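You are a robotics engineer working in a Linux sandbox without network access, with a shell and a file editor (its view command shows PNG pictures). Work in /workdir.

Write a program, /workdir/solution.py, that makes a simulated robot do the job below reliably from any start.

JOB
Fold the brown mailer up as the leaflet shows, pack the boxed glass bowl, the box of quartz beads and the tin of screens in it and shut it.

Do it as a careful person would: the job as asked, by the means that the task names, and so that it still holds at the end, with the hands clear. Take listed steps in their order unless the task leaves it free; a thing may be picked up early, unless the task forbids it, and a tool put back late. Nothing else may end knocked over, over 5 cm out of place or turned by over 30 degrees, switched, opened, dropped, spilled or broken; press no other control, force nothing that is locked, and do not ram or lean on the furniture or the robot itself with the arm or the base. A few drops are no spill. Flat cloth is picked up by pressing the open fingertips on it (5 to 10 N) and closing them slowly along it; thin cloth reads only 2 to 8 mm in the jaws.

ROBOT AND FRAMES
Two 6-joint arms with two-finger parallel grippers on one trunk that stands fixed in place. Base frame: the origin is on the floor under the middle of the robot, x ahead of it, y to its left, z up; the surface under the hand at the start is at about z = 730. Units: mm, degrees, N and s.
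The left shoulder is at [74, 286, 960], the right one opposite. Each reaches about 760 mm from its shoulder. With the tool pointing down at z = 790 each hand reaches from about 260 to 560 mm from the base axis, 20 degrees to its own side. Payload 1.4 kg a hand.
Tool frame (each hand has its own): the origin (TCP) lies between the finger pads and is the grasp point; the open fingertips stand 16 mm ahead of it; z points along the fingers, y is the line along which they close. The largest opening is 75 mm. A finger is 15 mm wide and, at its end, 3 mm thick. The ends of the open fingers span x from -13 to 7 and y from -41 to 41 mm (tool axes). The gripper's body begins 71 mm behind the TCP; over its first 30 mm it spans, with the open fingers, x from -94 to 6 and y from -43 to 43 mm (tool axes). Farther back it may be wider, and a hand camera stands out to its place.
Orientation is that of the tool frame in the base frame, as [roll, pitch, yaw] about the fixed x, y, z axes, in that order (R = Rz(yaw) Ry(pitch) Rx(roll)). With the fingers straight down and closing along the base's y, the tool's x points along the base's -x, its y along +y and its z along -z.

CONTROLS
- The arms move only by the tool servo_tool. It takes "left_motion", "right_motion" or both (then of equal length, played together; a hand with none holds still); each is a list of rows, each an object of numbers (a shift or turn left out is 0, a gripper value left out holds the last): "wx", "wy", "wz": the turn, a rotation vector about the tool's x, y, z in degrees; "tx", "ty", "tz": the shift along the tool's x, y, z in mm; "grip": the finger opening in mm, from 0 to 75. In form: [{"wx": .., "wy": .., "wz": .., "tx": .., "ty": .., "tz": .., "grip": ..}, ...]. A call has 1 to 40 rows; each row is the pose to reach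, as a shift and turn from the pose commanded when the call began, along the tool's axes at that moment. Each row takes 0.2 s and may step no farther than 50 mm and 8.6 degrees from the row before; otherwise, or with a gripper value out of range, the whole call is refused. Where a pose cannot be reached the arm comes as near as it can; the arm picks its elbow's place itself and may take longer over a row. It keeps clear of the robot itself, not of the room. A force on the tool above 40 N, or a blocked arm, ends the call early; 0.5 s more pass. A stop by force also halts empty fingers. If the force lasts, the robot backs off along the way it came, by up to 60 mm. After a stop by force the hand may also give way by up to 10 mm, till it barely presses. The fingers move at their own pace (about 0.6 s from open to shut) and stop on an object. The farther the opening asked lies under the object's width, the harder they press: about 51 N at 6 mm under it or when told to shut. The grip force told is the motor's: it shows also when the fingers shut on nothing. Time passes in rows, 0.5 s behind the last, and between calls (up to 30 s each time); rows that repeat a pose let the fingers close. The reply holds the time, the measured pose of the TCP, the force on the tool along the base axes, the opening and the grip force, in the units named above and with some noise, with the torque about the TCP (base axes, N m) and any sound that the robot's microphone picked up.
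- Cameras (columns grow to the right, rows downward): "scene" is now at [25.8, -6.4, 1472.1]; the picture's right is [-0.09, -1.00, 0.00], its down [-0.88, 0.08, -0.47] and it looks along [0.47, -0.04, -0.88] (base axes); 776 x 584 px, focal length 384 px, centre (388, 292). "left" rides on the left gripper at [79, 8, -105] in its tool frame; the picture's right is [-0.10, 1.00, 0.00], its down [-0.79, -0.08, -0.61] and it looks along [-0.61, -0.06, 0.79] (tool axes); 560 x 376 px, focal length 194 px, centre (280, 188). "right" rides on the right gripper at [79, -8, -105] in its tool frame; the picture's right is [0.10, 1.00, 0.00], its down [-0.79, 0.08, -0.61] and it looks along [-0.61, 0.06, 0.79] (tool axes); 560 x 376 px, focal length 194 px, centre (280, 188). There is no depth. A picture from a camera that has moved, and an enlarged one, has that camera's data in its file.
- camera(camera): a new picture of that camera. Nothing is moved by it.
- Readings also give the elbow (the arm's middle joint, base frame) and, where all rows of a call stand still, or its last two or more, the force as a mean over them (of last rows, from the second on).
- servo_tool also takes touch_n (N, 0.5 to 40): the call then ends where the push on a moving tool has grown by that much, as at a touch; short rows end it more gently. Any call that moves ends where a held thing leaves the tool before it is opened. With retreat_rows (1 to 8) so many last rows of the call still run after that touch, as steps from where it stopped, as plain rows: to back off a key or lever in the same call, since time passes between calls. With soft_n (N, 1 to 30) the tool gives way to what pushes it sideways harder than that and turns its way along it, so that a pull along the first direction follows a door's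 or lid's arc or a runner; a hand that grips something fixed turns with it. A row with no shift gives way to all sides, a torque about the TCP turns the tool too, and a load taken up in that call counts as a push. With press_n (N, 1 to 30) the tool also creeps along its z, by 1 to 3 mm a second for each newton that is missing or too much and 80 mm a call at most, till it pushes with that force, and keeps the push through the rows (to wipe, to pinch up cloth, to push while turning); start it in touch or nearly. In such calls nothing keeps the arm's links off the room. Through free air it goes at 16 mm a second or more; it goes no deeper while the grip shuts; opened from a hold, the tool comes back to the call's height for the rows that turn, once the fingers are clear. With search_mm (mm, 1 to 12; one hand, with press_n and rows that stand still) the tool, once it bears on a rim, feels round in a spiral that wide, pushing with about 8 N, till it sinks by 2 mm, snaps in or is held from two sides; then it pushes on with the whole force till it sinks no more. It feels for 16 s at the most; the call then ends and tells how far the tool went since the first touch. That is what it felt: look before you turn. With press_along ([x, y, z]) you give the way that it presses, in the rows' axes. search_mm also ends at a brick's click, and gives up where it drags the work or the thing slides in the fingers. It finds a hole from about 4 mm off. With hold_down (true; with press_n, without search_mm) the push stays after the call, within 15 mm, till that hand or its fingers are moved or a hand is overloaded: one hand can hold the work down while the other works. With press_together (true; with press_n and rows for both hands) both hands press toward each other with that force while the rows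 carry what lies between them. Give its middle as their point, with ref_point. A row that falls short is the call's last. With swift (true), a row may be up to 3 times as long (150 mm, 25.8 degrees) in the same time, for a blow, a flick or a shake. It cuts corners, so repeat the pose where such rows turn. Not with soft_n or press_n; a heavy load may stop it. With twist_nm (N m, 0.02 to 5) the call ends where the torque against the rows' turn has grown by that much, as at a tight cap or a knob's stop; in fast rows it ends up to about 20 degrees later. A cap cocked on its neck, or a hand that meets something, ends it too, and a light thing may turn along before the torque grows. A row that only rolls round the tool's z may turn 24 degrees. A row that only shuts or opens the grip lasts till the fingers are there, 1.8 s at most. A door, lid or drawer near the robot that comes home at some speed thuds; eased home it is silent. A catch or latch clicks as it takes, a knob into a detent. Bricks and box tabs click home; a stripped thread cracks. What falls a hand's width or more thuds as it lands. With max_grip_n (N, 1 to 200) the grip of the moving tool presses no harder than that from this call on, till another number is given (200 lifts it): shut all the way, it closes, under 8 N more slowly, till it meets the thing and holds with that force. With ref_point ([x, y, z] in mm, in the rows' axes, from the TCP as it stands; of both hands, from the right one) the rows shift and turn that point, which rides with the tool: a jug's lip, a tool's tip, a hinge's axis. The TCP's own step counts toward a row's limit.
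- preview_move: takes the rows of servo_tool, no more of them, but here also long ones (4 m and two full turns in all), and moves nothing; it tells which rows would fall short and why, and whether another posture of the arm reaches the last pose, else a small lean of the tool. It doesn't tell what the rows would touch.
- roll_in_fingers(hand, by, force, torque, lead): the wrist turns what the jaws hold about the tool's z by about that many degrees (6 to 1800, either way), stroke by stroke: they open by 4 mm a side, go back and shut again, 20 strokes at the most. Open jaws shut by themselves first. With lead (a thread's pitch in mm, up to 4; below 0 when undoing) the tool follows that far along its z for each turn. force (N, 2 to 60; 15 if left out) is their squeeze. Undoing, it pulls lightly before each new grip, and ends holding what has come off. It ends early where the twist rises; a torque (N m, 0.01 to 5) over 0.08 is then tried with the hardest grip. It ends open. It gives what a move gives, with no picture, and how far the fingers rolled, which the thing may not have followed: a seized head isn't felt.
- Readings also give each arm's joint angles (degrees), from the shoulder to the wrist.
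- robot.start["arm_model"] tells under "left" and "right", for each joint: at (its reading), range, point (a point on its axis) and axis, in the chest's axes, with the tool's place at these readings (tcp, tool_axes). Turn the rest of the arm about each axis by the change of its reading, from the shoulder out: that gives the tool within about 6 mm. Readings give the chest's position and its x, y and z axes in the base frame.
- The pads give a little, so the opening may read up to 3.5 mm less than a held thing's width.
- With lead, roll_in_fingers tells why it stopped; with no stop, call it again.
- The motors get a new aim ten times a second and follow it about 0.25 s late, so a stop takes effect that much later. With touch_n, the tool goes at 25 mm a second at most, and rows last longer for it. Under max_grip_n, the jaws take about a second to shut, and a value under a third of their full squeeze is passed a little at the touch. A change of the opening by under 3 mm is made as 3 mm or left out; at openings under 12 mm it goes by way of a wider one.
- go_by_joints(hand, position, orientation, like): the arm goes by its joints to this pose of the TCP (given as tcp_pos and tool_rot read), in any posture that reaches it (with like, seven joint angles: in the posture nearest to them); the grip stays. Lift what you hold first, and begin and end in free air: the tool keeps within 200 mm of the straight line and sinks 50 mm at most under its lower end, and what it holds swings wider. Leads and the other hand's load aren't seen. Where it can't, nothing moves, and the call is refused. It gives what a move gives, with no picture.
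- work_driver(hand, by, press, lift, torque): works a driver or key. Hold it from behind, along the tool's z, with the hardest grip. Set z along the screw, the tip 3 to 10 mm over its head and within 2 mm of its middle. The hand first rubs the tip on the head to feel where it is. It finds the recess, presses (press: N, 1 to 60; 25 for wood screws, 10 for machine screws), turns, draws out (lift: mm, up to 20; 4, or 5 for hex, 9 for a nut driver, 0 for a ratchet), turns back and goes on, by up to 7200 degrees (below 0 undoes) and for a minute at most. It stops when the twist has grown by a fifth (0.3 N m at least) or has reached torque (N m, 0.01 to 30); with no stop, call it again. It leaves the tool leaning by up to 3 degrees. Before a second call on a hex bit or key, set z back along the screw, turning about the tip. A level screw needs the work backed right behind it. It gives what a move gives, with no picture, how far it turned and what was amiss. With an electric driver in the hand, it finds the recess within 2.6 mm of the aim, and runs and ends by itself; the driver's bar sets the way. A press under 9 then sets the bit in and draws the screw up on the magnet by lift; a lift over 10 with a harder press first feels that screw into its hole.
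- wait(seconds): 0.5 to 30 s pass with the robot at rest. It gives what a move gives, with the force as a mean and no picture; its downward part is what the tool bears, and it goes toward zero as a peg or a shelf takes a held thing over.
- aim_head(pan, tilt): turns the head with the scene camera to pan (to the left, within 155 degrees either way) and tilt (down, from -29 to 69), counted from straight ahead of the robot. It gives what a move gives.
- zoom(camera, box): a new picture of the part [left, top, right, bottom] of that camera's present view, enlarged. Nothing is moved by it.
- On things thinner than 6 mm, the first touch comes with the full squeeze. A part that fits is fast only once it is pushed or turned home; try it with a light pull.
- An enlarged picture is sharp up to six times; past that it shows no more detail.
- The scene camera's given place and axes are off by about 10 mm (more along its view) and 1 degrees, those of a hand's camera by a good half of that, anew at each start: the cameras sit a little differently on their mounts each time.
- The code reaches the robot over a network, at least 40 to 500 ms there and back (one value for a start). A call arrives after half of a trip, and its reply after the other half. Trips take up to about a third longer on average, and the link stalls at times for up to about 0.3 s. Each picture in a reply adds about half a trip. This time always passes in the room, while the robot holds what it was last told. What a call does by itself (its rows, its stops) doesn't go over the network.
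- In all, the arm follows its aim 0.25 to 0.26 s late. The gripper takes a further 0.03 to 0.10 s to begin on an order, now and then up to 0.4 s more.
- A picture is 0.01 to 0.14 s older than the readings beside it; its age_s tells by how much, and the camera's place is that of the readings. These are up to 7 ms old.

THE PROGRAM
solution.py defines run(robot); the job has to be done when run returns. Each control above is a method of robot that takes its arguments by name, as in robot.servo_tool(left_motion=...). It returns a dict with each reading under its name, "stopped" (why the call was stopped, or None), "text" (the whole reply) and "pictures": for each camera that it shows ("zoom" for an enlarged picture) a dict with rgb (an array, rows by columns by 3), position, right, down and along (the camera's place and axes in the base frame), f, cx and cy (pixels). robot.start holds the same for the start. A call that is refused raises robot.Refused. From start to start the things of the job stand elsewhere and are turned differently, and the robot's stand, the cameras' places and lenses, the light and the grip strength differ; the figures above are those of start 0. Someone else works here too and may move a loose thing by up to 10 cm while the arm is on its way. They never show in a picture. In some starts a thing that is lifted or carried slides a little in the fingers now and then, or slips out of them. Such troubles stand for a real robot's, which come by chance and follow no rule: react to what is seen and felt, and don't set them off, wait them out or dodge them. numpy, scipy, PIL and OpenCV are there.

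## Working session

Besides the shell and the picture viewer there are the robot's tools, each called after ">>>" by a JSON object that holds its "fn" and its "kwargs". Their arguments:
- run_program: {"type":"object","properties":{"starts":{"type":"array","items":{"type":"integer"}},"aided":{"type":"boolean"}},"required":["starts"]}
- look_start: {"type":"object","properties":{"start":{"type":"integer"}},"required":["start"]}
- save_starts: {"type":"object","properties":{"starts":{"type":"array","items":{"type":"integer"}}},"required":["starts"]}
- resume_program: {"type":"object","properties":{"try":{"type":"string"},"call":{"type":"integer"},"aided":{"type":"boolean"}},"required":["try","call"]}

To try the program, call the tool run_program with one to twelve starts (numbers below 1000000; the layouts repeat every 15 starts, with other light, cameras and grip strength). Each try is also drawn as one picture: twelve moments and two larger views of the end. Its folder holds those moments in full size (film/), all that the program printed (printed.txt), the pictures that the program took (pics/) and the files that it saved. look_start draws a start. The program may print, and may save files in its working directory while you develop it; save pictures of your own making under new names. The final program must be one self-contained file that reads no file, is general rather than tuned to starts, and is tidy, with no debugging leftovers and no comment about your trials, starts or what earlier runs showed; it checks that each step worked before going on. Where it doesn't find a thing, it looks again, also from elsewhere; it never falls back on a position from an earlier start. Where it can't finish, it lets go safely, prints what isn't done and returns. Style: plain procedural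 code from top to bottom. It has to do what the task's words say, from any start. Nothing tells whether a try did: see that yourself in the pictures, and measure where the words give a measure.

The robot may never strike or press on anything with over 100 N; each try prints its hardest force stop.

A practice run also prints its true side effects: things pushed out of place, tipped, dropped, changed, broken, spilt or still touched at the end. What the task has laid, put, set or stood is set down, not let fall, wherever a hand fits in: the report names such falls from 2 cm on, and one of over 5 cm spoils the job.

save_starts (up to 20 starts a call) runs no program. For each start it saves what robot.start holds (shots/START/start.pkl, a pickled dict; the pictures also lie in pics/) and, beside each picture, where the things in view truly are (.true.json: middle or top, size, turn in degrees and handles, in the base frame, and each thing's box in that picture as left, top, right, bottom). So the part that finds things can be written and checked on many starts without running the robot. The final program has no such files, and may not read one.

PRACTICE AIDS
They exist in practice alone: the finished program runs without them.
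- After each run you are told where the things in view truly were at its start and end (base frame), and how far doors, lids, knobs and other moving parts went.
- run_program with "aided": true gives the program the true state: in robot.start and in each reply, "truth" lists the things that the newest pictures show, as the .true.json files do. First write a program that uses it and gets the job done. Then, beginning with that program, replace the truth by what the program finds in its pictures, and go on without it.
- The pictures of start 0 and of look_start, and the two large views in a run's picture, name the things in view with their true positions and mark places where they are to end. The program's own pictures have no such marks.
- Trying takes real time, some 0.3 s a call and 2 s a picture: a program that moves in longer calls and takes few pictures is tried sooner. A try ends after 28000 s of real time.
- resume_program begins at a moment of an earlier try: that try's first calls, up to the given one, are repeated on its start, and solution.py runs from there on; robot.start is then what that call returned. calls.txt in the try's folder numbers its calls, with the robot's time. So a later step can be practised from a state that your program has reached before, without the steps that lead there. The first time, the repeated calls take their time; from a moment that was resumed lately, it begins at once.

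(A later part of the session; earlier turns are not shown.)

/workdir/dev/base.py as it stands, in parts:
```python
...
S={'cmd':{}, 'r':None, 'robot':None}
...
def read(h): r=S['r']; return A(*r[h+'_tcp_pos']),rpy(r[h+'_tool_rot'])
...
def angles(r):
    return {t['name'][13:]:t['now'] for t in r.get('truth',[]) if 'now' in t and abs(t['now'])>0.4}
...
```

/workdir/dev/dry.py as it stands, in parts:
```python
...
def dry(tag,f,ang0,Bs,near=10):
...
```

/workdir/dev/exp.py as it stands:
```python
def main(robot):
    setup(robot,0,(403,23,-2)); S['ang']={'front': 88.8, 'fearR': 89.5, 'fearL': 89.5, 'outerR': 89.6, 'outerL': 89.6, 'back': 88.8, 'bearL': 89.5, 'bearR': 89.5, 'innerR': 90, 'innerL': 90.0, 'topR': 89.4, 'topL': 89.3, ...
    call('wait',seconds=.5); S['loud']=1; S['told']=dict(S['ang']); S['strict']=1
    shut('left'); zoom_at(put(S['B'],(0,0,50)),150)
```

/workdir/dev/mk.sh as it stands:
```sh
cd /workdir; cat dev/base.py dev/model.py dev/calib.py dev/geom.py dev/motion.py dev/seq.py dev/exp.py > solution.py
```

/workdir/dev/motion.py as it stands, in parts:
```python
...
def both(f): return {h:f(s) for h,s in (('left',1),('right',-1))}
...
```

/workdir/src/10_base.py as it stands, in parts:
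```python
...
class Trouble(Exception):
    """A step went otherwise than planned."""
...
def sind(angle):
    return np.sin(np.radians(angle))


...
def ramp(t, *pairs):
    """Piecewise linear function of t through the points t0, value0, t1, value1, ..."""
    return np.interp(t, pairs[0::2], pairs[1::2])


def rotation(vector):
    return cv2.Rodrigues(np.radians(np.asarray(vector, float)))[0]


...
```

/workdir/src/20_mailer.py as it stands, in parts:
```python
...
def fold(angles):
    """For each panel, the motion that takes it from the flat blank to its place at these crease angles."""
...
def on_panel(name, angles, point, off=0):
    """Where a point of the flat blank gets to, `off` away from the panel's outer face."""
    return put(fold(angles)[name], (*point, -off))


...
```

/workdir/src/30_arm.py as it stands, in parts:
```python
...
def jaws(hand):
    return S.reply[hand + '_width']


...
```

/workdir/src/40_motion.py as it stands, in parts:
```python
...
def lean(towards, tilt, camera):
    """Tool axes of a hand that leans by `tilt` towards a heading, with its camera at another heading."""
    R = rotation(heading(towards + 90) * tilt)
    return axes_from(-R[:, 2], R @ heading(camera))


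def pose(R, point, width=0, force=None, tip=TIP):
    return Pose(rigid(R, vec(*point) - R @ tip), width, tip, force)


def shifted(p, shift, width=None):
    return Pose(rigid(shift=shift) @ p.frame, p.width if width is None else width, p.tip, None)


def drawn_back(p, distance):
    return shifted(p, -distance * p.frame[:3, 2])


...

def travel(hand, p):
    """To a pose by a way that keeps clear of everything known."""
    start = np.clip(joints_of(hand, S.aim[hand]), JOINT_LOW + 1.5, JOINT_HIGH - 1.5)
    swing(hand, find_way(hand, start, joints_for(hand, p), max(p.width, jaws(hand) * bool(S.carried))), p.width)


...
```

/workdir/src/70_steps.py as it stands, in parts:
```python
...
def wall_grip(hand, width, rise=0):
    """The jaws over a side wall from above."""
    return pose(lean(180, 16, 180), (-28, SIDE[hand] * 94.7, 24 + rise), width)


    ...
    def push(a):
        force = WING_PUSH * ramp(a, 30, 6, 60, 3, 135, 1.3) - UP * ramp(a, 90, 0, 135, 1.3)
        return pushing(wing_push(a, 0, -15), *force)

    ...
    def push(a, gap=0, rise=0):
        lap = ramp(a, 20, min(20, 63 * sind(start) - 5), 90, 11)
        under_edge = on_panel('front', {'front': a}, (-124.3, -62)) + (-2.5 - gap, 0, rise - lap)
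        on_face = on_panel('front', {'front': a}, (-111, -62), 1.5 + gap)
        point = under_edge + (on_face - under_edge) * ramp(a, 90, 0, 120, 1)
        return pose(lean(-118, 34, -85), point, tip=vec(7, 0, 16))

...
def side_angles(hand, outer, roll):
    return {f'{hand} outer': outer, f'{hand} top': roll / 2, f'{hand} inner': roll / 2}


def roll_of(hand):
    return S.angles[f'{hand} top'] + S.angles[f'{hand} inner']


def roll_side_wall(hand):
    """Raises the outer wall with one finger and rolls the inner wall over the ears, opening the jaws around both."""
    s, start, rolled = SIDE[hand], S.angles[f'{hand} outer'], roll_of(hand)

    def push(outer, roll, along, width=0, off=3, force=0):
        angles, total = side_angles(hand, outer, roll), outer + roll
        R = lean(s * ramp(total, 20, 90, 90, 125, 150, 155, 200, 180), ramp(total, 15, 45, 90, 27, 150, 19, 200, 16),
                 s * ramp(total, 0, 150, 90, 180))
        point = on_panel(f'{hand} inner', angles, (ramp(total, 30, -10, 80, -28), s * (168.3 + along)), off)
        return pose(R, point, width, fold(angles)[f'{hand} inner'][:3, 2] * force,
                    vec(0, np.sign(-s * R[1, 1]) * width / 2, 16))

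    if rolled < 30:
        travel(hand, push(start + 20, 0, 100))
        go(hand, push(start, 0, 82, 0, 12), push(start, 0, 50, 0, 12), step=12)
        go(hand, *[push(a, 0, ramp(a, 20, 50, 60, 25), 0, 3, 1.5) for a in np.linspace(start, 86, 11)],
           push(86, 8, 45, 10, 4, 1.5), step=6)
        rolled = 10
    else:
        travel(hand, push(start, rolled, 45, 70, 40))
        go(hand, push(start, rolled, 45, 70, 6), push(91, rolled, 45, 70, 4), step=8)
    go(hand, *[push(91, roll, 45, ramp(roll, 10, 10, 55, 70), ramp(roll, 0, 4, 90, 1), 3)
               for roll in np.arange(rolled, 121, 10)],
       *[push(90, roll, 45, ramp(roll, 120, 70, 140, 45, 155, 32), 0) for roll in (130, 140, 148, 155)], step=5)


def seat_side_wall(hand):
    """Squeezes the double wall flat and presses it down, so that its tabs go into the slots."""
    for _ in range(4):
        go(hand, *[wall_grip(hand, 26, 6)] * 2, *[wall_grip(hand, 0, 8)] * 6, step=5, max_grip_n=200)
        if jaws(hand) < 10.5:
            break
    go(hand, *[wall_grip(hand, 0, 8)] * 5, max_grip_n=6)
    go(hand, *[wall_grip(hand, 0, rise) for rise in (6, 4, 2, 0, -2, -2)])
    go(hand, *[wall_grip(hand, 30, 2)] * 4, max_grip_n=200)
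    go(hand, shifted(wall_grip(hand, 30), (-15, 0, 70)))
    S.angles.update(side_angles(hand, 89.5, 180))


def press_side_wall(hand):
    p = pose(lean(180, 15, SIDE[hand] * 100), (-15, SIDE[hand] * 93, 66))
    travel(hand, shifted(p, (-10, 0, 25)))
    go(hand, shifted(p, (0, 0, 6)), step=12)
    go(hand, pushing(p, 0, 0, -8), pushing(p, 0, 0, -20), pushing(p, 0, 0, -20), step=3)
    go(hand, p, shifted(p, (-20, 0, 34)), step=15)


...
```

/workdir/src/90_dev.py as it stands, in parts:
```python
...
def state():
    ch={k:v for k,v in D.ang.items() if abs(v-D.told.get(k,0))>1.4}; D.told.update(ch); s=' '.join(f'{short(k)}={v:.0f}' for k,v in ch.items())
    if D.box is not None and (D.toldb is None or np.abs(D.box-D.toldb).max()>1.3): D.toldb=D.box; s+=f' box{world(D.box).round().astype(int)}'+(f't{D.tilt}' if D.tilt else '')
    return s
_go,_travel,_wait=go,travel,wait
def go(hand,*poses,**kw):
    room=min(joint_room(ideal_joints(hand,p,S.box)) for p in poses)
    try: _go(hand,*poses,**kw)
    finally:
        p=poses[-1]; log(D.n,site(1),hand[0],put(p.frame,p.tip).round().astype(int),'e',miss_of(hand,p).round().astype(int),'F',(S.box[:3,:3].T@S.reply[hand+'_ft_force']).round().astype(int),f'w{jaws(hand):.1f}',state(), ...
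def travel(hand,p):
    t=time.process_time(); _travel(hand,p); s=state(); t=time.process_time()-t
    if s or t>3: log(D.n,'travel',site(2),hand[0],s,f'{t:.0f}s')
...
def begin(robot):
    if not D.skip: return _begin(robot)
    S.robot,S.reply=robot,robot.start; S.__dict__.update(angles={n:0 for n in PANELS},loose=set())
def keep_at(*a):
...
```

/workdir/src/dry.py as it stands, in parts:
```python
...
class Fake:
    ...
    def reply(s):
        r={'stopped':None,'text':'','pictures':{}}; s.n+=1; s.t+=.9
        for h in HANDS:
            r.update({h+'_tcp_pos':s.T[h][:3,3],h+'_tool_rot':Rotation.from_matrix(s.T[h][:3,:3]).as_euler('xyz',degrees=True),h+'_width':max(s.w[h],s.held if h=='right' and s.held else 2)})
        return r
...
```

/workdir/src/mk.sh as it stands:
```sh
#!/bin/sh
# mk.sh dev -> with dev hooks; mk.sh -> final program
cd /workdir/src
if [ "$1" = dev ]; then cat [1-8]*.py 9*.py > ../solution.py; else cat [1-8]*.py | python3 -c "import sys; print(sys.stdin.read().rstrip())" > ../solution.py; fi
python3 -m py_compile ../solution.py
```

```bash
cd /workdir
python3 - <<'E'
p='/workdir/src/70_steps.py'; s=open(p).read()
a=s.index("    if rolled < 30:\n"); b=s.index("def press_side_wall")
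new='''    def straddle(outer, gap=0, upright=0):
        R = lean(s * ramp(upright, 0, 110, 1, 170), ramp(upright, 0, 42, 1, 17), 180)
        point, width = on_panel(f'{hand} outer', {f'{hand} outer': outer}, (-28, s * 150), gap), 75 - 23 * upright
        return pose(R, point, width, tip=vec(0, np.sign(s * R[1, 1]) * width / 2, 16))

    if rolled < 55:
        travel(hand, push(start + 20, rolled, 100))
        go(hand, push(start, rolled, 82, 0, 12), push(start, rolled, 50, 0, 12), step=12)
        go(hand, *[push(a, rolled, ramp(a, 20, 50, 60, 25), 0, 3, 1.5) for a in np.linspace(start, 86, 11)],
           push(86, rolled + 8, 45, 10, 4, 1.5), step=6)
        go(hand, *[push(91, roll, 45, ramp(roll, 10, 10, 55, 70), ramp(roll, 0, 4, 90, 1), 3)
                   for roll in np.arange(rolled + 10, 121, 10)], *tuck_in(70), step=5)
    else:  # the creases are soft from an earlier roll, so the other finger has to raise the outer wall
        travel(hand, drawn_back(straddle(start, 14), 70))
        go(hand, straddle(start, 14), step=12)
        go(hand, *map(straddle, np.linspace(start, 89, 8)), *[straddle(89, 0, t) for t in np.linspace(0, 1, 8)],
           *tuck_in(52), step=5)


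def seat_side_wall(hand):
    """Squeezes the double wall flat and drags its inner wall down in a light grip, until both tabs have clicked."""
    for _ in range(7):
        go(hand, *[wall_grip(hand, 26, 6)] * 2, *[wall_grip(hand, 0, 8)] * 6, step=5, max_grip_n=200)
        if jaws(hand) < 10.5:
            go(hand, *[wall_grip(hand, 0, 8)] * 5, max_grip_n=6)
        if S.reply[hand + '_gripper_force'] < 20 and jaws(hand) < 10.5:
            go(hand, *[wall_grip(hand, 0, rise) for rise in (6, 4, 2, 0, -2, -4, -6, -6)])
            go(hand, *[wall_grip(hand, 26)] * 3, max_grip_n=200)
        if S.clicks >= 2:
            break
    go(hand, *[wall_grip(hand, 30, 2)] * 3, max_grip_n=200)
    go(hand, shifted(wall_grip(hand, 30), (-15, 0, 70)))
    S.angles.update(side_angles(hand, 89.5, 180))


'''
s=s[:a]+'''    def tuck_in(width):
        return [push(90, roll, 45, ramp(roll, 120, width, 140, 45, 155, 32), 0) for roll in (130, 140, 148, 155)]

'''+new+s[b:]
open(p,'w').write(s)
p='/workdir/src/90_dev.py'; s=open(p).read()
s=s.replace("loose=set())","loose=set(),clicks=0)")
s=s.replace("f'w{jaws(hand):.1f}',state()","f'w{jaws(hand):.1f}/{S.reply[hand+\"_gripper_force\"]:.0f}',state()")
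open(p,'w').write(s)
E
cat src/dry.py | head -90; cat src/95_exp.py
```

```text
# dry run with an ideal robot: python3 src/dry.py 0 1 2
exec(open('/workdir/src/lib.py').read())
import traceback
class Refused(Exception): pass
class Fake:
    Refused=Refused
    def __init__(s,start):
        s.T={h:rigid(Rotation.from_euler('xyz',start[h+'_tool_rot'],degrees=True).as_matrix(),start[h+'_tcp_pos']) for h in HANDS}
        s.w={h:75 for h in HANDS}; s.held=0; s.start=start; s.t=0; s.n=0; s.low={}
    def reply(s):
        r={'stopped':None,'text':'','pictures':{}}; s.n+=1; s.t+=.9
        for h in HANDS:
            r.update({h+'_tcp_pos':s.T[h][:3,3],h+'_tool_rot':Rotation.from_matrix(s.T[h][:3,:3]).as_euler('xyz',degrees=True),h+'_width':max(s.w[h],s.held if h=='right' and s.held else 2)})
        return r
    def note(s,k,v):
        w=[f.name for f in traceback.extract_stack() if f.filename.endswith('70_steps.py') and f.name!='<lambda>']; w='/'.join(w[:1]+w[-1:][:len(w)-1]) or 'run'
        tr=any(f.name=='travel' for f in traceback.extract_stack())
        k=(w+('T' if tr else ''),k)
        if k not in s.low or v<s.low[k]: s.low[k]=v
    def servo_tool(s,**kw):
        T0=dict(s.T); n=len(kw.get('left_motion') or kw.get('right_motion')); assert 1<=n<=40; s.t+=.2*n
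        if kw.get('max_grip_n')==25: s.held=38
        if kw.get('max_grip_n')==200: s.held=0
        for i in range(n):
            for h in HANDS:
                if h+'_motion' in kw:
                    d=kw[h+'_motion'][i]; T=T0[h]@rigid(rotation([d['wx'],d['wy'],d['wz']]),[d['tx'],d['ty'],d['tz']]); c=inverse(s.T[h])@T
                    assert np.linalg.norm(c[:3,3])<=50 and np.linalg.norm(rotation_vector(c[:3,:3]))<=8.6 and 0<=d['grip']<=75,(h,d)
                    s.T[h]=T; s.w[h]=d['grip']; s.note(h[0]+':room',joint_room(joints_of(h,T))+9)
            if (i%3==0 or i==n-1) and hasattr(S,'leaflet'):
                bl={h:arm_balls(h,true_arm(h,joints_of(h,s.T[h])),s.w[h]) for h in HANDS}
                s.note('gap',gap_between(*[b[b[:,3]>6.5] for b in bl.values()])-12)
                for h,c in bl.items():
                    if h+'_motion' in kw:
                        s.note(h[0]+':leaf',(leaflet_gap(c[:,:3])-c[:,3]).min()-5)
                        s.note(h[0]+':body',(np.hypot(np.maximum(c[:,0]-150,0),np.maximum(c[:,2]-893,0))-c[:,3]).min()-5)
                        its=[item_dots(n_,p) for n_,p in S.items.items() if n_!=S.carried and not in_mailer(n_) and n_!=s.picking]
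                        if its: s.note(h[0]+':item',(cdist(c[:,:3],np.vstack(its)).min(1)-c[:,3]).min()-5)
        if hasattr(S,'leaflet'):
            md=mailer_dots(S.box,S.angles)[::3]; s.note('box:leaf',leaflet_gap(md).min()+3)
            its=[item_dots(n_,p)*(1,1,0) for n_,p in S.items.items() if n_!=S.carried and not in_mailer(n_)]
            if its: s.note('box:item',cdist(md[md[:,2]<760]*(1,1,0),np.vstack(its)).min()-5)
        return s.reply()
    picking=None
    def wait(s,seconds): s.t+=seconds; return s.reply()
    def go_by_joints(s,hand,position,orientation): s.T[hand]=rigid(Rotation.from_euler('xyz',orientation,degrees=True).as_matrix(),position); return s.reply()
def survey():
    for hand in HANDS: swing(hand,[read_joints(hand),joints_of(hand,parked(hand))],0); renew_aim(hand)
    p=R.start['pictures']['scene']; S.table=find_table(develop(p,given_camera(p))); m=TR['brown mailer']; S.box=on_table(*m['centre'][:2],m['yaw']+90)
    x,y=LEAF[k]; S.leaflet=Leaflet(on_table(x,y-210,0),420)
    S.items={n:vec(*TR[n]['centre'][:2],TR[n]['yaw']) if n in TR else print('  no',n) or vec(430+70*i,S.table[:,1].min()+130,30) for i,n in enumerate(ITEMS)}
def table_view(): pass
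def item_in(view,name,near=None): return S.items[name]
def find_item(name):
    S.scene_error=np.eye(4); S.overview=SimpleNamespace(given=rigid(shift=(25,0,1472)))
    for h in HANDS:
        if hides(h,vec(*S.items[name][:2],745)): park(h); V and print("   park",h,name)
    return S.items[name]
def hand_view(hand): wait(.5); return SimpleNamespace(joints=read_joints(hand))
def camera_from_blank(v): return 1
def fit_errors(): pass
def miss_of(h,p): return np.zeros(3)
def look(g=(),h=()):
    if S.angles['back']>70 and S.angles['front']>80 and 0: pass
    R.t+=1
_pick=pick_up
def pick_up(n): R.picking=n; return _pick(n)
_ach=achieve
def achieve(what,act,*a,**k):
    t,c,b=R.t,time.time(),place_of(S.box); inside=[n for n in ITEMS if in_mailer(n)]; B=S.box
    _ach(what,act,*a,**k); R.picking=None
    if V or 'move' in what: print(f'  {what}: {R.t-t:.0f}s cpu {time.time()-c:.0f}',place_of(S.box),*[p for n,p in S.items.items() if n in what])
_carry=carry
def carry(*a):
    inside=[n for n in ITEMS if in_mailer(n)]; B=S.box; _carry(*a)
    for n in inside: S.items[n]=place_of(S.box@inverse(B)@on_table(*S.items[n]))
LEAF=[(553,-75),(485,-65),(582,10),(662,70),(594,98),(610,-134),(578,-82),(538,98),(554,-146),(586,18),(638,-34),(602,-122),(546,34),(550,-74),(562,-58)]
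V='v' in sys.argv
FORCE=[vec(*map(float,a[2:].split(','))) for a in sys.argv if a.startswith('w=')]
if FORCE:
    FOLDING_PLACE=FORCE[0]
for k in [int(a) for a in sys.argv[1:] if a.isdigit()]:
    st=pickle.load(open(f'/workdir/shots/{k}/start.pkl','rb')); TR={}
    for c in ('left','right','scene'): TR.update({t['name']:t for t in json.load(open(f'/workdir/shots/{k}/pics/000_{c}.true.json'))['things']})
    S.__dict__.clear(); R=Fake(st); c=time.time(); print('== layout',k)
    try: run(R)
    except Exception: print(*traceback.format_exc().split('\n')[-5:])
    print(f' {R.t:.0f}s {R.n} calls cpu {time.time()-c:.0f}','; '.join(f'{w} {k}={v:.0f}' for (w,k),v in R.low.items() if v<(16 if 'leaf' in k or 'body' in k else 6) and 'T' not in w))
D.help=False
```

```bash
cd /workdir && cat > src/95_exp.py <<'E'
D.help=False
D.skip=('090_start32','lock the right side wall'); D.stop='pack the tin of screens'
_seat,_press=seat_side_wall,press_side_wall
D.sab={'right':['roll','squeeze'],'left':['squeeze']}
def seat_side_wall(hand):
    m=D.sab[hand].pop(0) if D.sab[hand] else None; D.nopress=bool(m)
    if not m: return _seat(hand)
    if m=='squeeze':
        go(hand, *[wall_grip(hand, 26, 6)] * 2, *[wall_grip(hand, 14, 8)] * 6, step=5)
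    go(hand, *[wall_grip(hand, 45, 8)] * 3)
    go(hand, shifted(wall_grip(hand, 45), (-15, 0, 70)))
    S.angles.update(side_angles(hand, 89.5, 180))
def press_side_wall(hand):
    if not D.nopress: _press(hand)
E
sh src/mk.sh dev
```

```text
(no output)
```

>>> {"fn": "resume_program", "kwargs": {"try": "090_start32", "call": 292, "aided": true}}

```text
start 32: the program ran to its end; ended at 856 s after 53 calls; force stops 1, the hardest at 40 N; side effects: spares mailer right inner is still touched; spares mailer left inner is still touched; picture: runs/096_start32/film.png
truly, at the start (base frame, mm): brown mailer middle [489.0, 275.0, 731.0], turned -74.0 degrees; boxed glass bowl middle [507.0, -167.0, 742.0], turned 54.0 degrees; brown mailer inside top [493.0, 276.0, 733.0], turned -74.0 degrees; box of quartz beads middle [413.0, -118.0, 739.0], turned -29.0 degrees; tin of screens middle [433.0, 16.0, 739.0], turned 64.0 degrees; brown mailer front wall middle [400.0, 250.0, 731.0], turned to 0.0 degrees (shut 90.0, open 0.0); brown mailer right front ear middle [435.0, 132.0, 731.0], turned to -0.0 degrees (shut 90.0, open 0.0); brown mailer left front ear middle [367.0, 367.0, 731.0], turned to -0.0 degrees (shut 90.0, open 0.0); brown mailer right outer wall middle [525.0, 150.0, 731.0], turned to 0.0 degrees (shut 90.0, open 0.0); brown mailer right wall top middle [535.0, 117.0, 731.0], turned to 0.0 degrees (shut 90.0, open 0.0); brown mailer right inner wall middle [545.0, 84.0, 731.0], turned to 0.0 degrees (shut 90.0, open 0.0); brown mailer left outer wall middle [453.0, 400.0, 731.0], turned to 0.0 degrees (shut 90.0, open 0.0); brown mailer back wall middle [579.0, 301.0, 731.0], turned to -0.0 degrees (shut 90.0, open 0.0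); brown mailer left wall top middle [444.0, 434.0, 731.0], turned to 0.0 degrees (shut 90.0, open 0.0); brown mailer right back ear middle [611.0, 183.0, 731.0], turned to 0.0 degrees (shut 90.0, open 0.0); brown mailer left inner wall middle [434.0, 467.0, 731.0], turned to 0.0 degrees (shut 90.0, open 0.0)
truly, at the end (base frame, mm): brown mailer middle [217.0, -102.0, 738.0], turned -64.0 degrees; boxed glass bowl middle [331.0, -351.0, 742.0], turned 0.0 degrees; brown mailer inside top [220.0, -99.0, 741.0], turned -64.0 degrees; box of quartz beads middle [499.0, -293.0, 739.0], turned 0.0 degrees; tin of screens middle [393.0, -262.0, 739.0], turned 102.0 degrees; brown mailer right inner wall middle [244.0, -219.0, 871.0], turned to 14.1 degrees (shut 90.0, open 0.0); brown mailer right wall top middle [250.0, -209.0, 839.0], turned to -3.0 degrees (shut 90.0, open 0.0); brown mailer right back ear middle [278.0, -147.0, 828.0], turned to 81.7 degrees (shut 90.0, open 0.0); brown mailer right outer wall middle [253.0, -195.0, 807.0], turned to 47.8 degrees (shut 90.0, open 0.0); brown mailer right lid wing middle [301.0, -107.0, 915.0], turned to 0.2 degrees (shut 90.0, open 0.0); brown mailer right front ear middle [213.0, -193.0, 793.0], turned to 87.8 degrees (shut 90.0, open 0.0); brown mailer lid middle [258.0, -17.0, 868.0], turned to -0.2 degrees (shut 90.0, open 0.0); brown mailer back wall middle [263.0, -55.0, 786.0], turned to 62.7 degrees (shut 90.0, open 0.0); brown mailer front wall middle [153.0, -129.0, 745.0], turned to 88.5 degrees (shut 90.0, open 0.0); brown mailer left lid wing middle [218.0, 76.0, 823.0], turned to -11.0 degrees (shut 90.0, open 0.0); brown mailer tuck flap middle [252.0, 20.0, 948.0], turned to 1.2 degrees (shut 90.0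, open 0.0)
truly, parts that move: brown mailer front wall turns from 90 (shut) to 0 (open) degrees: 0 at the start, 0 to 148.1 on the way, 88.5 at the end; brown mailer right front ear turns from 90 (shut) to 0 (open) degrees: -0 at the start, -32.9 to 147.9 on the way, 87.8 at the end; brown mailer left front ear turns from 90 (shut) to 0 (open) degrees: -0 at the start, -32.9 to 148.5 on the way, 85.5 at the end; brown mailer right outer wall turns from 90 (shut) to 0 (open) degrees: 0 at the start, 0 to 92.8 on the way, 47.8 at the end; brown mailer right wall top turns from 90 (shut) to 0 (open) degrees: 0 at the start, -5.8 to 98.4 on the way, -3 at the end; brown mailer right inner wall turns from 90 (shut) to 0 (open) degrees: 0 at the start, -0.1 to 99.4 on the way, 14.1 at the end; brown mailer left outer wall turns from 90 (shut) to 0 (open) degrees: 0 at the start, 0 to 35.7 on the way, 15.1 at the end; brown mailer back wall turns from 90 (shut) to 0 (open) degrees: -0 at the start, -0 to 130.7 on the way, 62.7 at the end
After trying to lock the right side wall: the mailer does not look as it should | Not done: could not lock the right side wall, nor do what follows it.
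```

```bash
cd /workdir && cut -c1-190 runs/096_start32/log.txt | head -60
```

```text
STEP 292 lock the right side wall clock 707 real 1355 cpu 2 [409.5 118.5   4.9]
TRY 1 lock the right side wall
293 travel hold_down:1162<close_right_side:1578 r Lfe=86 Lo=15 front=89 Lbe=81 back=66 Ro=16 Rfe=86 Rbe=82 box[409 119   5] 0s
294 hold_down:1163 r [-10 -10   3] e [0 1 2] F [-4 -4  1] w0.0/45  
295 hold_down:1164 r [-10 -10   3] e [-3 -1 -4] F [-3 -4 19] w0.0/45  
297 take_lid:1192 l [118  84 134] e [ 1  1 -3] F [ 5  2 -1] w49.8/0  
298 take_lid:1193 l [ 67  84 145] e [ 1  0 -3] F [5 1 0] w2.1/59 back=86 lid=2 
299 close_right_side:1580 l [ 54  84 145] e [ 1  0 -5] F [7 0 2] w2.1/58 back=90 
300 lift_off:1168 r [-10 -10  10] e [ 2  1 -1] F [ 3  4 -2] w0.0/45  
301 lift_off:1169 r [-10 -10  20] e [ 2  0 -2] F [ 0  0 -4] w0.0/45  
302 close_right_side:1583 r [-35 -70 130] e [1 0 0] F [ 5  5 -1] w0.0/45  
304 roll_side_wall:1539 r [ -10 -218   18] e [ 1  0 -1] F [ 3 -4  1] w0.0/45  
305 roll_side_wall:1540 r [ -28 -105  117] e [-1  2 -1] F [ 0 -1 -4] w9.9/0 lid=4 Ro=84 Rfe=89 Rbe=89 Rt=4 Ri=4 box[407 121   5] 
306 roll_side_wall:1542 r [-28 -71  26] e [3 3 3] F [0 1 5] w32.1/1 Ro=89 tuck=-2 Rt=98 Ri=49 box[409 120   5] 
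307 close_right_side:1585 r [-28 -95  32] e [ 4  8 -2] F [ 3  5 -2] w45.4/1 Ri=45 
308 close_right_side:1585 r [-43 -95  94] e [ 1  1 -4] F [ 1  0 -1] w45.1/0 Ro=65 Rfe=87 Rt=65 Ri=26 
309 leave_lid:1199 l [ 62  84 145] e [0 0 2] F [-5 -1  1] w45.1/0 lid=2 Rbe=83 
310 leave_lid:1200 l [ 62 154 165] e [-1  0  1] F [-5 -2  0] w45.1/0 Ro=62 box[407 123   8] 
311 travel stand_by:585<fold_side_walls:1932 l back=74 0s
312 travel stand_by:585<fold_side_walls:1932 r Ro=49 Rt=53 Ri=22 0s
LOOK 1 313 WRONG e [-0.3  0.9 -0.8] front=88-0 back=74+1 Lfe=86+1 Lbe=81-0 Lo=15-2 Rfe=86+0 Rbe=82+0 Ro=49+2 Rt=53-15 Ri=22+14 3s 
TRY 2 lock the right side wall
315 hold_down:1163 r [-10 -10   3] e [ 0 -1  3] F [1 0 2] w0.0/41  
316 hold_down:1164 r [-10 -10   3] e [-2 -4 -4] F [ 1  0 19] w0.0/40  
318 take_lid:1192 l [ 99  84 140] e [-3  2 -2] F [ 5  1 -1] w49.6/0  
319 take_lid:1193 l [ 67  84 145] e [ 0  1 -3] F [5 1 0] w2.1/59 back=86 
320 close_right_side:1580 l [ 54  84 145] e [ 1  2 -5] F [5 1 6] w2.1/58 back=90 lid=3 Rbe=87 
321 lift_off:1168 r [-10 -10  10] e [ 0  1 -2] F [-2 -3  0] w0.0/41  
322 lift_off:1169 r [-10 -10  20] e [ 0  0 -4] F [ 1  1 -3] w0.0/41  
323 close_right_side:1583 r [-35 -70 130] e [ 0  1 -1] F [5 5 0] w0.0/41  
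325 roll_side_wall:1546 r [ -28 -143   32] e [-1  0  2] F [-5 -2  3] w74.8/1 Ro=53 Rt=73 Ri=29 
326 roll_side_wall:1547 r [-28 -71  26] e [-4 -4 15] F [-5  0 29] w64.5/53 Lw=2 Ro=67 Rt=19 Ri=99 box[407 127   7] 
327 close_right_side:1585 r [-28 -95  32] e [-2  2 12] F [-8 -1 21] w64.5/53 Ro=65 
328 close_right_side:1585 r [-28 -95  32] e [-2  4 15] F [-1  0  0] w64.5/53  
329 close_right_side:1585 r [-43 -95  94] e [-3 -1 -3] F [ 6  2 -5] w64.5/54 front=87 Ro=71 Rt=5 box[396 100   5]t10 
330 leave_lid:1199 l [ 62  84 145] e [0 0 2] F [-1  0  3] w45.1/0 lid=1 Ro=58 Rbe=83 Rt=15 box[397 111   5]t12 
331 leave_lid:1200 l [ 62 154 165] e [ 1 -2  0] F [-2 -1  0] w45.1/0 back=81 
333 travel stand_by:585<fold_side_walls:1932 r back=71 Ro=39 Rbe=80 Rt=13 box[342 -66  70]t29 0s
LOOK 2 335 WRONG e [-30.1  63.5 -82.6] front=87-37 back=71+4 Lfe=86-7 Lbe=81-18 Lo=15+40 Rfe=87-0 Rbe=80+1 Ro=39+50 Rt=13-12 Ri=99-107 7s 
TRY 3 lock the right side wall
336 travel hold_down:1162<close_right_side:1578 r back=59 lid=-3 Ro=88 Rfe=89 Rbe=92 Rt=-6 box[276  45  69]t17 2s
   ! 337 stopped in row 3 (right hand): the force on the tool passed its limit at 40 N (the readings are from after the
STOP 337 hold_down:1163<close_right_side:1578<fold_side_walls:1932 stopped in row 3 (right hand): the force on the tool passed its limit 
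337 hold_down:1163 r [-10 -10   3] e [24 20 36] F [3 3 2] w62.6/58 front=84 lid=-1 Ro=93 Rfe=130 Rbe=99 Rt=5 Ri=89 box[274  53  71] 
PRINT 337 While trying to lock the right side wall: the arm was stopped: stopped in row 3 (right hand): the force on the tool passed its limit at 40 N (the readings are from after the stop);
338 let_go:1852 r [ 4 -2 91] e [-3 -1 -2] F [ 2  3 -2] w74.5/0 Lw=-1 Ro=51 Rfe=88 Rbe=82 Rt=14 Ri=59 box[241  77  64]t3 
339 travel stand_by:585<fold_side_walls:1932 l back=61 box[219  67  53]t11 0s
341 travel stand_by:585<fold_side_walls:1932 r front=91 back=63 Lw=-11 Ro=46 tuck=1 Rt=-3 Ri=16 box[ 219 -100   27]t30 1s
LOOK 3 345 WRONG e [ 36.7  32.3 -19.3] front=88-17 back=63+35 Lfe=86-10 Lbe=81-20 Lo=15+46 Lw=-11+11 Rfe=88-16 Rbe=82+3 Ro=48-30 Rt=-3+0 Ri=14-31 8s the mailer does not look as it should
PRINT 345 After trying to lock the right side wall: the mailer does not look as it should
PRINT 345 Not done: could not lock the right side wall, nor do what follows it.
END 345 clock 849 real 1873 cpu 25 {'Li': 0, 'Lfe': 86, 'Lt': 0, 'Lo': 15, 'front': 88, 'Lbe': 81, 'back': 63, 'Lw': -11, 'lid': 0, 'Ro': 48, 'Rfe': 88, 'tuck': 1, 'Rw': 0, 'Rbe': 82, 'Rt': 
```

View /workdir/runs/096_start32/film.png

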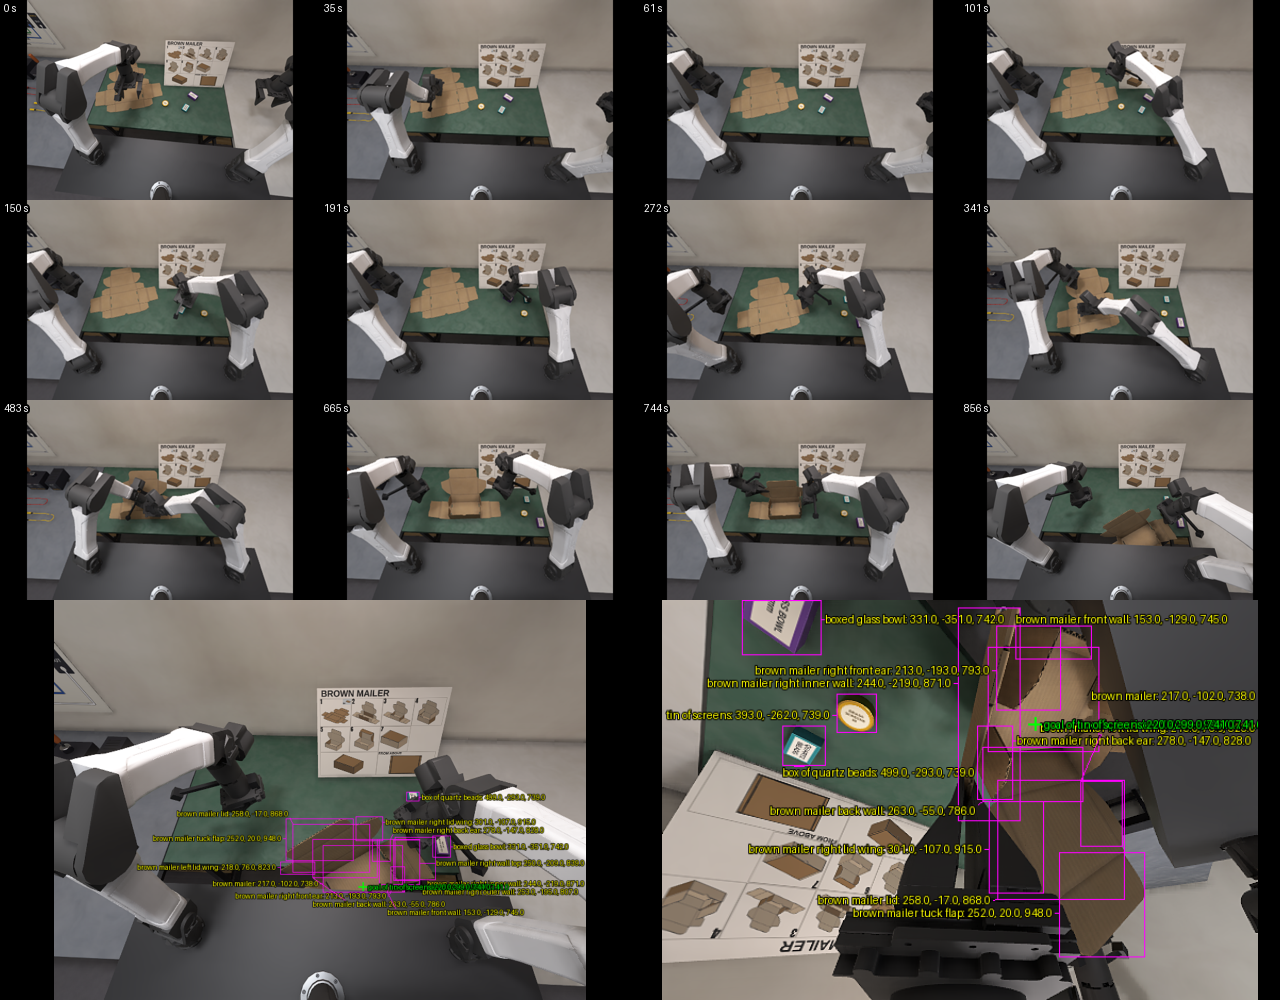

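```bash
cd /workdir && python3 - <<'E'
p='/workdir/src/70_steps.py'; s=open(p).read()
a=s.index("def roll_side_wall"); b=s.index("def seat_side_wall")
s=s[:a]+'''def roll_side_wall(hand):
    """Raises the outer wall with one finger and rolls the inner wall over the ears, opening the jaws around both."""
    s, start, rolled = SIDE[hand], S.angles[f'{hand} outer'], roll_of(hand)

    def push(outer, roll, along, width=0, off=3, force=0, R=None):
        angles, total = side_angles(hand, outer, roll), outer + roll
        if R is None:
            R = lean(s * ramp(total, 20, 90, 90, 125, 150, 155, 200, 180),
                     ramp(total, 15, 45, 90, 27, 150, 19, 200, 16), s * ramp(total, 0, 150, 90, 180))
        point = on_panel(f'{hand} inner', angles, (ramp(total, 30, -10, 80, -28), s * (168.3 + along)), off)
        return pose(R, point, width, fold(angles)[f'{hand} inner'][:3, 2] * force,
                    vec(0, np.sign(-s * R[1, 1]) * width / 2, 16))

    def clasp(outer, roll, wider=0, off=0):
        R = rotation((s * (outer - ramp(roll, 112, 95, 140, 90)), 0, 0)) @ lean(180, 16, 180)
        return push(outer, roll, 40, 10 + 40 * sind(max(roll, 112)) + wider, off, 0, R)

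    if rolled < 50:
        travel(hand, push(start + 20, rolled, 100))
        go(hand, push(start, rolled, 82, 0, 12), push(start, rolled, 50, 0, 12), step=12)
        go(hand, *[push(a, rolled, ramp(a, 20, 50, 60, 25), 0, 3, 1.5) for a in np.linspace(start, 86, 11)],
           push(86, rolled + 8, 45, 10, 4, 1.5), step=6)
        go(hand, *[push(91, roll, 45, ramp(roll, 10, 10, 55, 70), ramp(roll, 0, 4, 90, 1), 3)
                   for roll in np.arange(rolled + 10, 121, 10)],
           *[push(90, roll, 45, ramp(roll, 120, 70, 140, 45, 155, 32), 0) for roll in (130, 140, 148, 155)], step=5)
    else:  # the creases are soft from an earlier roll, so the other finger has to raise the outer wall
        midway = min(90, start + .4 * max(0, 112 - rolled))
        travel(hand, shifted(clasp(start, rolled, 25, 25), (-10, s * 15, 15)))
        go(hand, clasp(start, rolled, 25, 10), step=12)
        go(hand, *[clasp(*stop, 25) for stop in np.linspace((start, rolled), (midway, 112), 6)],
           *[clasp(midway, 112, wider) for wider in (19, 13, 7, 3, 0)],
           *[clasp(a, 112) for a in np.linspace(midway, 90, 8)],
           *[clasp(90, roll, ramp(roll, 120, 0, 155, 5)) for roll in (120, 130, 140, 148, 155)], step=5)
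    check_empty(hand)


'''+s[b:]
s=s.replace("if S.reply[hand + '_gripper_force'] < 20 and jaws(hand) < 10.5:","if jaws(hand) < 10.5 and squeeze(hand) < 20:")
open(p,'w').write(s)
p='/workdir/src/40_motion.py'; s=open(p).read()
s=s.replace('''def travel(hand, p):
    """To a pose by a way that keeps clear of everything known."""
''','''def check_empty(hand):
    if jaws(hand) > 1.2 and squeeze(hand) > 20 and not (S.carried and hand == 'right'):
        raise Trouble(f'the {hand} hand has caught hold of something')


def travel(hand, p):
    """To a pose by a way that keeps clear of everything known."""
    check_empty(hand)
''')
open(p,'w').write(s)
p='/workdir/src/80_run.py'; s=open(p).read()
s=s.replace('''            act()
        except''','''            act()
            for hand in HANDS:
                check_empty(hand)
        except''')
open(p,'w').write(s)
E
grep -n -A3 "^def jaws" src/*.py; grep -h -o "w[0-9.]*/[0-9]*" runs/096_start32/log.txt | sort | uniq -c | sort -rn | head -8; grep -h -E "hold_down|lift_off|press_side" runs/090_*/log.txt | grep -o " w[0-9.]*" | sort | uniq -c
```

```text
src/30_arm.py:78:def jaws(hand):
src/30_arm.py-79-    return S.reply[hand + '_width']
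src/30_arm.py-80-
src/30_arm.py-81-
      6 w0.0/45
      5 w45.1/0
      4 w0.0/41
      3 w64.5/53
      2 w2.1/59
      2 w2.1/58
      1 w9.9/0
      1 w74.8/1
    524  w0.0
```

```bash
cd /workdir && python3 - <<'E'
p='/workdir/src/30_arm.py'; s=open(p).read()
s=s.replace('''    return S.reply[hand + '_width']
''','''    return S.reply[hand + '_width']


def squeeze(hand):
    return S.reply[hand + '_gripper_force']
''',1)
open(p,'w').write(s)
p='/workdir/src/dry.py'; s=open(p).read()
s=s.replace("h+'_width':max(","h+'_gripper_force':0,h+'_width':max(")
open(p,'w').write(s)
p='/workdir/src/95_exp.py'; s=open(p).read()
s+='''_go2=go
def go(hand,*poses,**kw):
    if len(poses)==24:
        for a,b in ((0,6),(6,11),(11,19),(19,24)): _go2(hand,*poses[a:b],**kw)
    else: _go2(hand,*poses,**kw)
'''
open(p,'w').write(s)
E
sh src/mk.sh dev
```

```text
(no output)
```

>>> {"fn": "resume_program", "kwargs": {"try": "090_start32", "call": 292, "aided": true}}

```text
start 32: the program ran to its end; ended at 1115 s after 168 calls; force stops 1, the hardest at 42 N; side effects: none; picture: runs/097_start32/film.png
truly, at the start (base frame, mm): brown mailer middle [489.0, 275.0, 731.0], turned -74.0 degrees; boxed glass bowl middle [507.0, -167.0, 742.0], turned 54.0 degrees; brown mailer inside top [493.0, 276.0, 733.0], turned -74.0 degrees; box of quartz beads middle [413.0, -118.0, 739.0], turned -29.0 degrees; tin of screens middle [433.0, 16.0, 739.0], turned 64.0 degrees; brown mailer front wall middle [400.0, 250.0, 731.0], turned to 0.0 degrees (shut 90.0, open 0.0); brown mailer right front ear middle [435.0, 132.0, 731.0], turned to -0.0 degrees (shut 90.0, open 0.0); brown mailer left front ear middle [367.0, 367.0, 731.0], turned to -0.0 degrees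 (shut 90.0, open 0.0); brown mailer right outer wall middle [525.0, 150.0, 731.0], turned to 0.0 degrees (shut 90.0, open 0.0); brown mailer right wall top middle [535.0, 117.0, 731.0], turned to 0.0 degrees (shut 90.0, open 0.0); brown mailer right inner wall middle [545.0, 84.0, 731.0], turned to 0.0 degrees (shut 90.0, open 0.0); brown mailer left outer wall middle [453.0, 400.0, 731.0], turned to 0.0 degrees (shut 90.0, open 0.0); brown mailer back wall middle [579.0, 301.0, 731.0], turned to -0.0 degrees (shut 90.0, open 0.0); brown mailer left wall top middle [444.0, 434.0, 731.0], turned to 0.0 degrees (shut 90.0, open 0.0); brown mailer right back ear middle [611.0, 183.0, 731.0], turned to 0.0 degrees (shut 90.0, open 0.0); brown mailer left inner wall middle [434.0, 467.0, 731.0], turned to 0.0 degrees (shut 90.0, open 0.0)
truly, at the end (base frame, mm): brown mailer middle [411.0, 118.0, 731.0], turned -89.0 degrees; boxed glass bowl middle [331.0, -351.0, 742.0], turned 0.0 degrees; brown mailer inside top [415.0, 118.0, 733.0], turned -89.0 degrees; box of quartz beads middle [499.0, -293.0, 739.0], turned 0.0 degrees; tin of screens middle [393.0, -262.0, 739.0], turned 102.0 degrees; brown mailer left wall top middle [409.0, 258.0, 783.0], turned to 31.7 degrees (shut 90.0, open 0.0); brown mailer left inner wall middle [409.0, 232.0, 802.0], turned to 67.6 degrees (shut 90.0, open 0.0); brown mailer left lid wing middle [476.0, 229.0, 855.0], turned to -0.5 degrees (shut 90.0, open 0.0); brown mailer right lid wing middle [478.0, 8.0, 855.0], turned to 0.2 degrees (shut 90.0, open 0.0); brown mailer right wall top middle [412.0, 23.0, 795.0], turned to 87.1 degrees (shut 90.0, open 0.0); brown mailer left outer wall middle [409.0, 237.0, 755.0], turned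 to 49.1 degrees (shut 90.0, open 0.0); brown mailer left front ear middle [376.0, 214.0, 761.0], turned to 87.5 degrees (shut 90.0, open 0.0); brown mailer right outer wall middle [412.0, 20.0, 763.0], turned to 89.6 degrees (shut 90.0, open 0.0); brown mailer right front ear middle [378.0, 23.0, 761.0], turned to 89.5 degrees (shut 90.0, open 0.0); brown mailer left back ear middle [445.0, 216.0, 763.0], turned to 84.7 degrees (shut 90.0, open 0.0); brown mailer right inner wall middle [412.0, 27.0, 764.0], turned to 92.3 degrees (shut 90.0, open 0.0)
truly, parts that move: brown mailer front wall turns from 90 (shut) to 0 (open) degrees: 0 at the start, 0 to 91.3 on the way, 90.8 at the end; brown mailer right front ear turns from 90 (shut) to 0 (open) degrees: -0 at the start, -0 to 89.9 on the way, 89.5 at the end; brown mailer left front ear turns from 90 (shut) to 0 (open) degrees: -0 at the start, -0 to 126.7 on the way, 87.5 at the end; brown mailer right outer wall turns from 90 (shut) to 0 (open) degrees: 0 at the start, 0 to 90.4 on the way, 89.6 at the end; brown mailer right wall top turns from 90 (shut) to 0 (open) degrees: 0 at the start, 0 to 99.4 on the way, 87.1 at the end; brown mailer right inner wall turns from 90 (shut) to 0 (open) degrees: 0 at the start, 0 to 110.2 on the way, 92.3 at the end; brown mailer left outer wall turns from 90 (shut) to 0 (open) degrees: 0 at the start, 0 to 90.4 on the way, 49.1 at the end; brown mailer back wall turns from 90 (shut) to 0 (open) degrees: -0 at the start, -0 to 90.4 on the way, 87.6 at the end
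While trying to lock the left side wall: the arm was stopped: stopped in row 6 (left hand): the force on the tool passed its limit | Not done: could not lock the left side wall, nor do what follows it.
```

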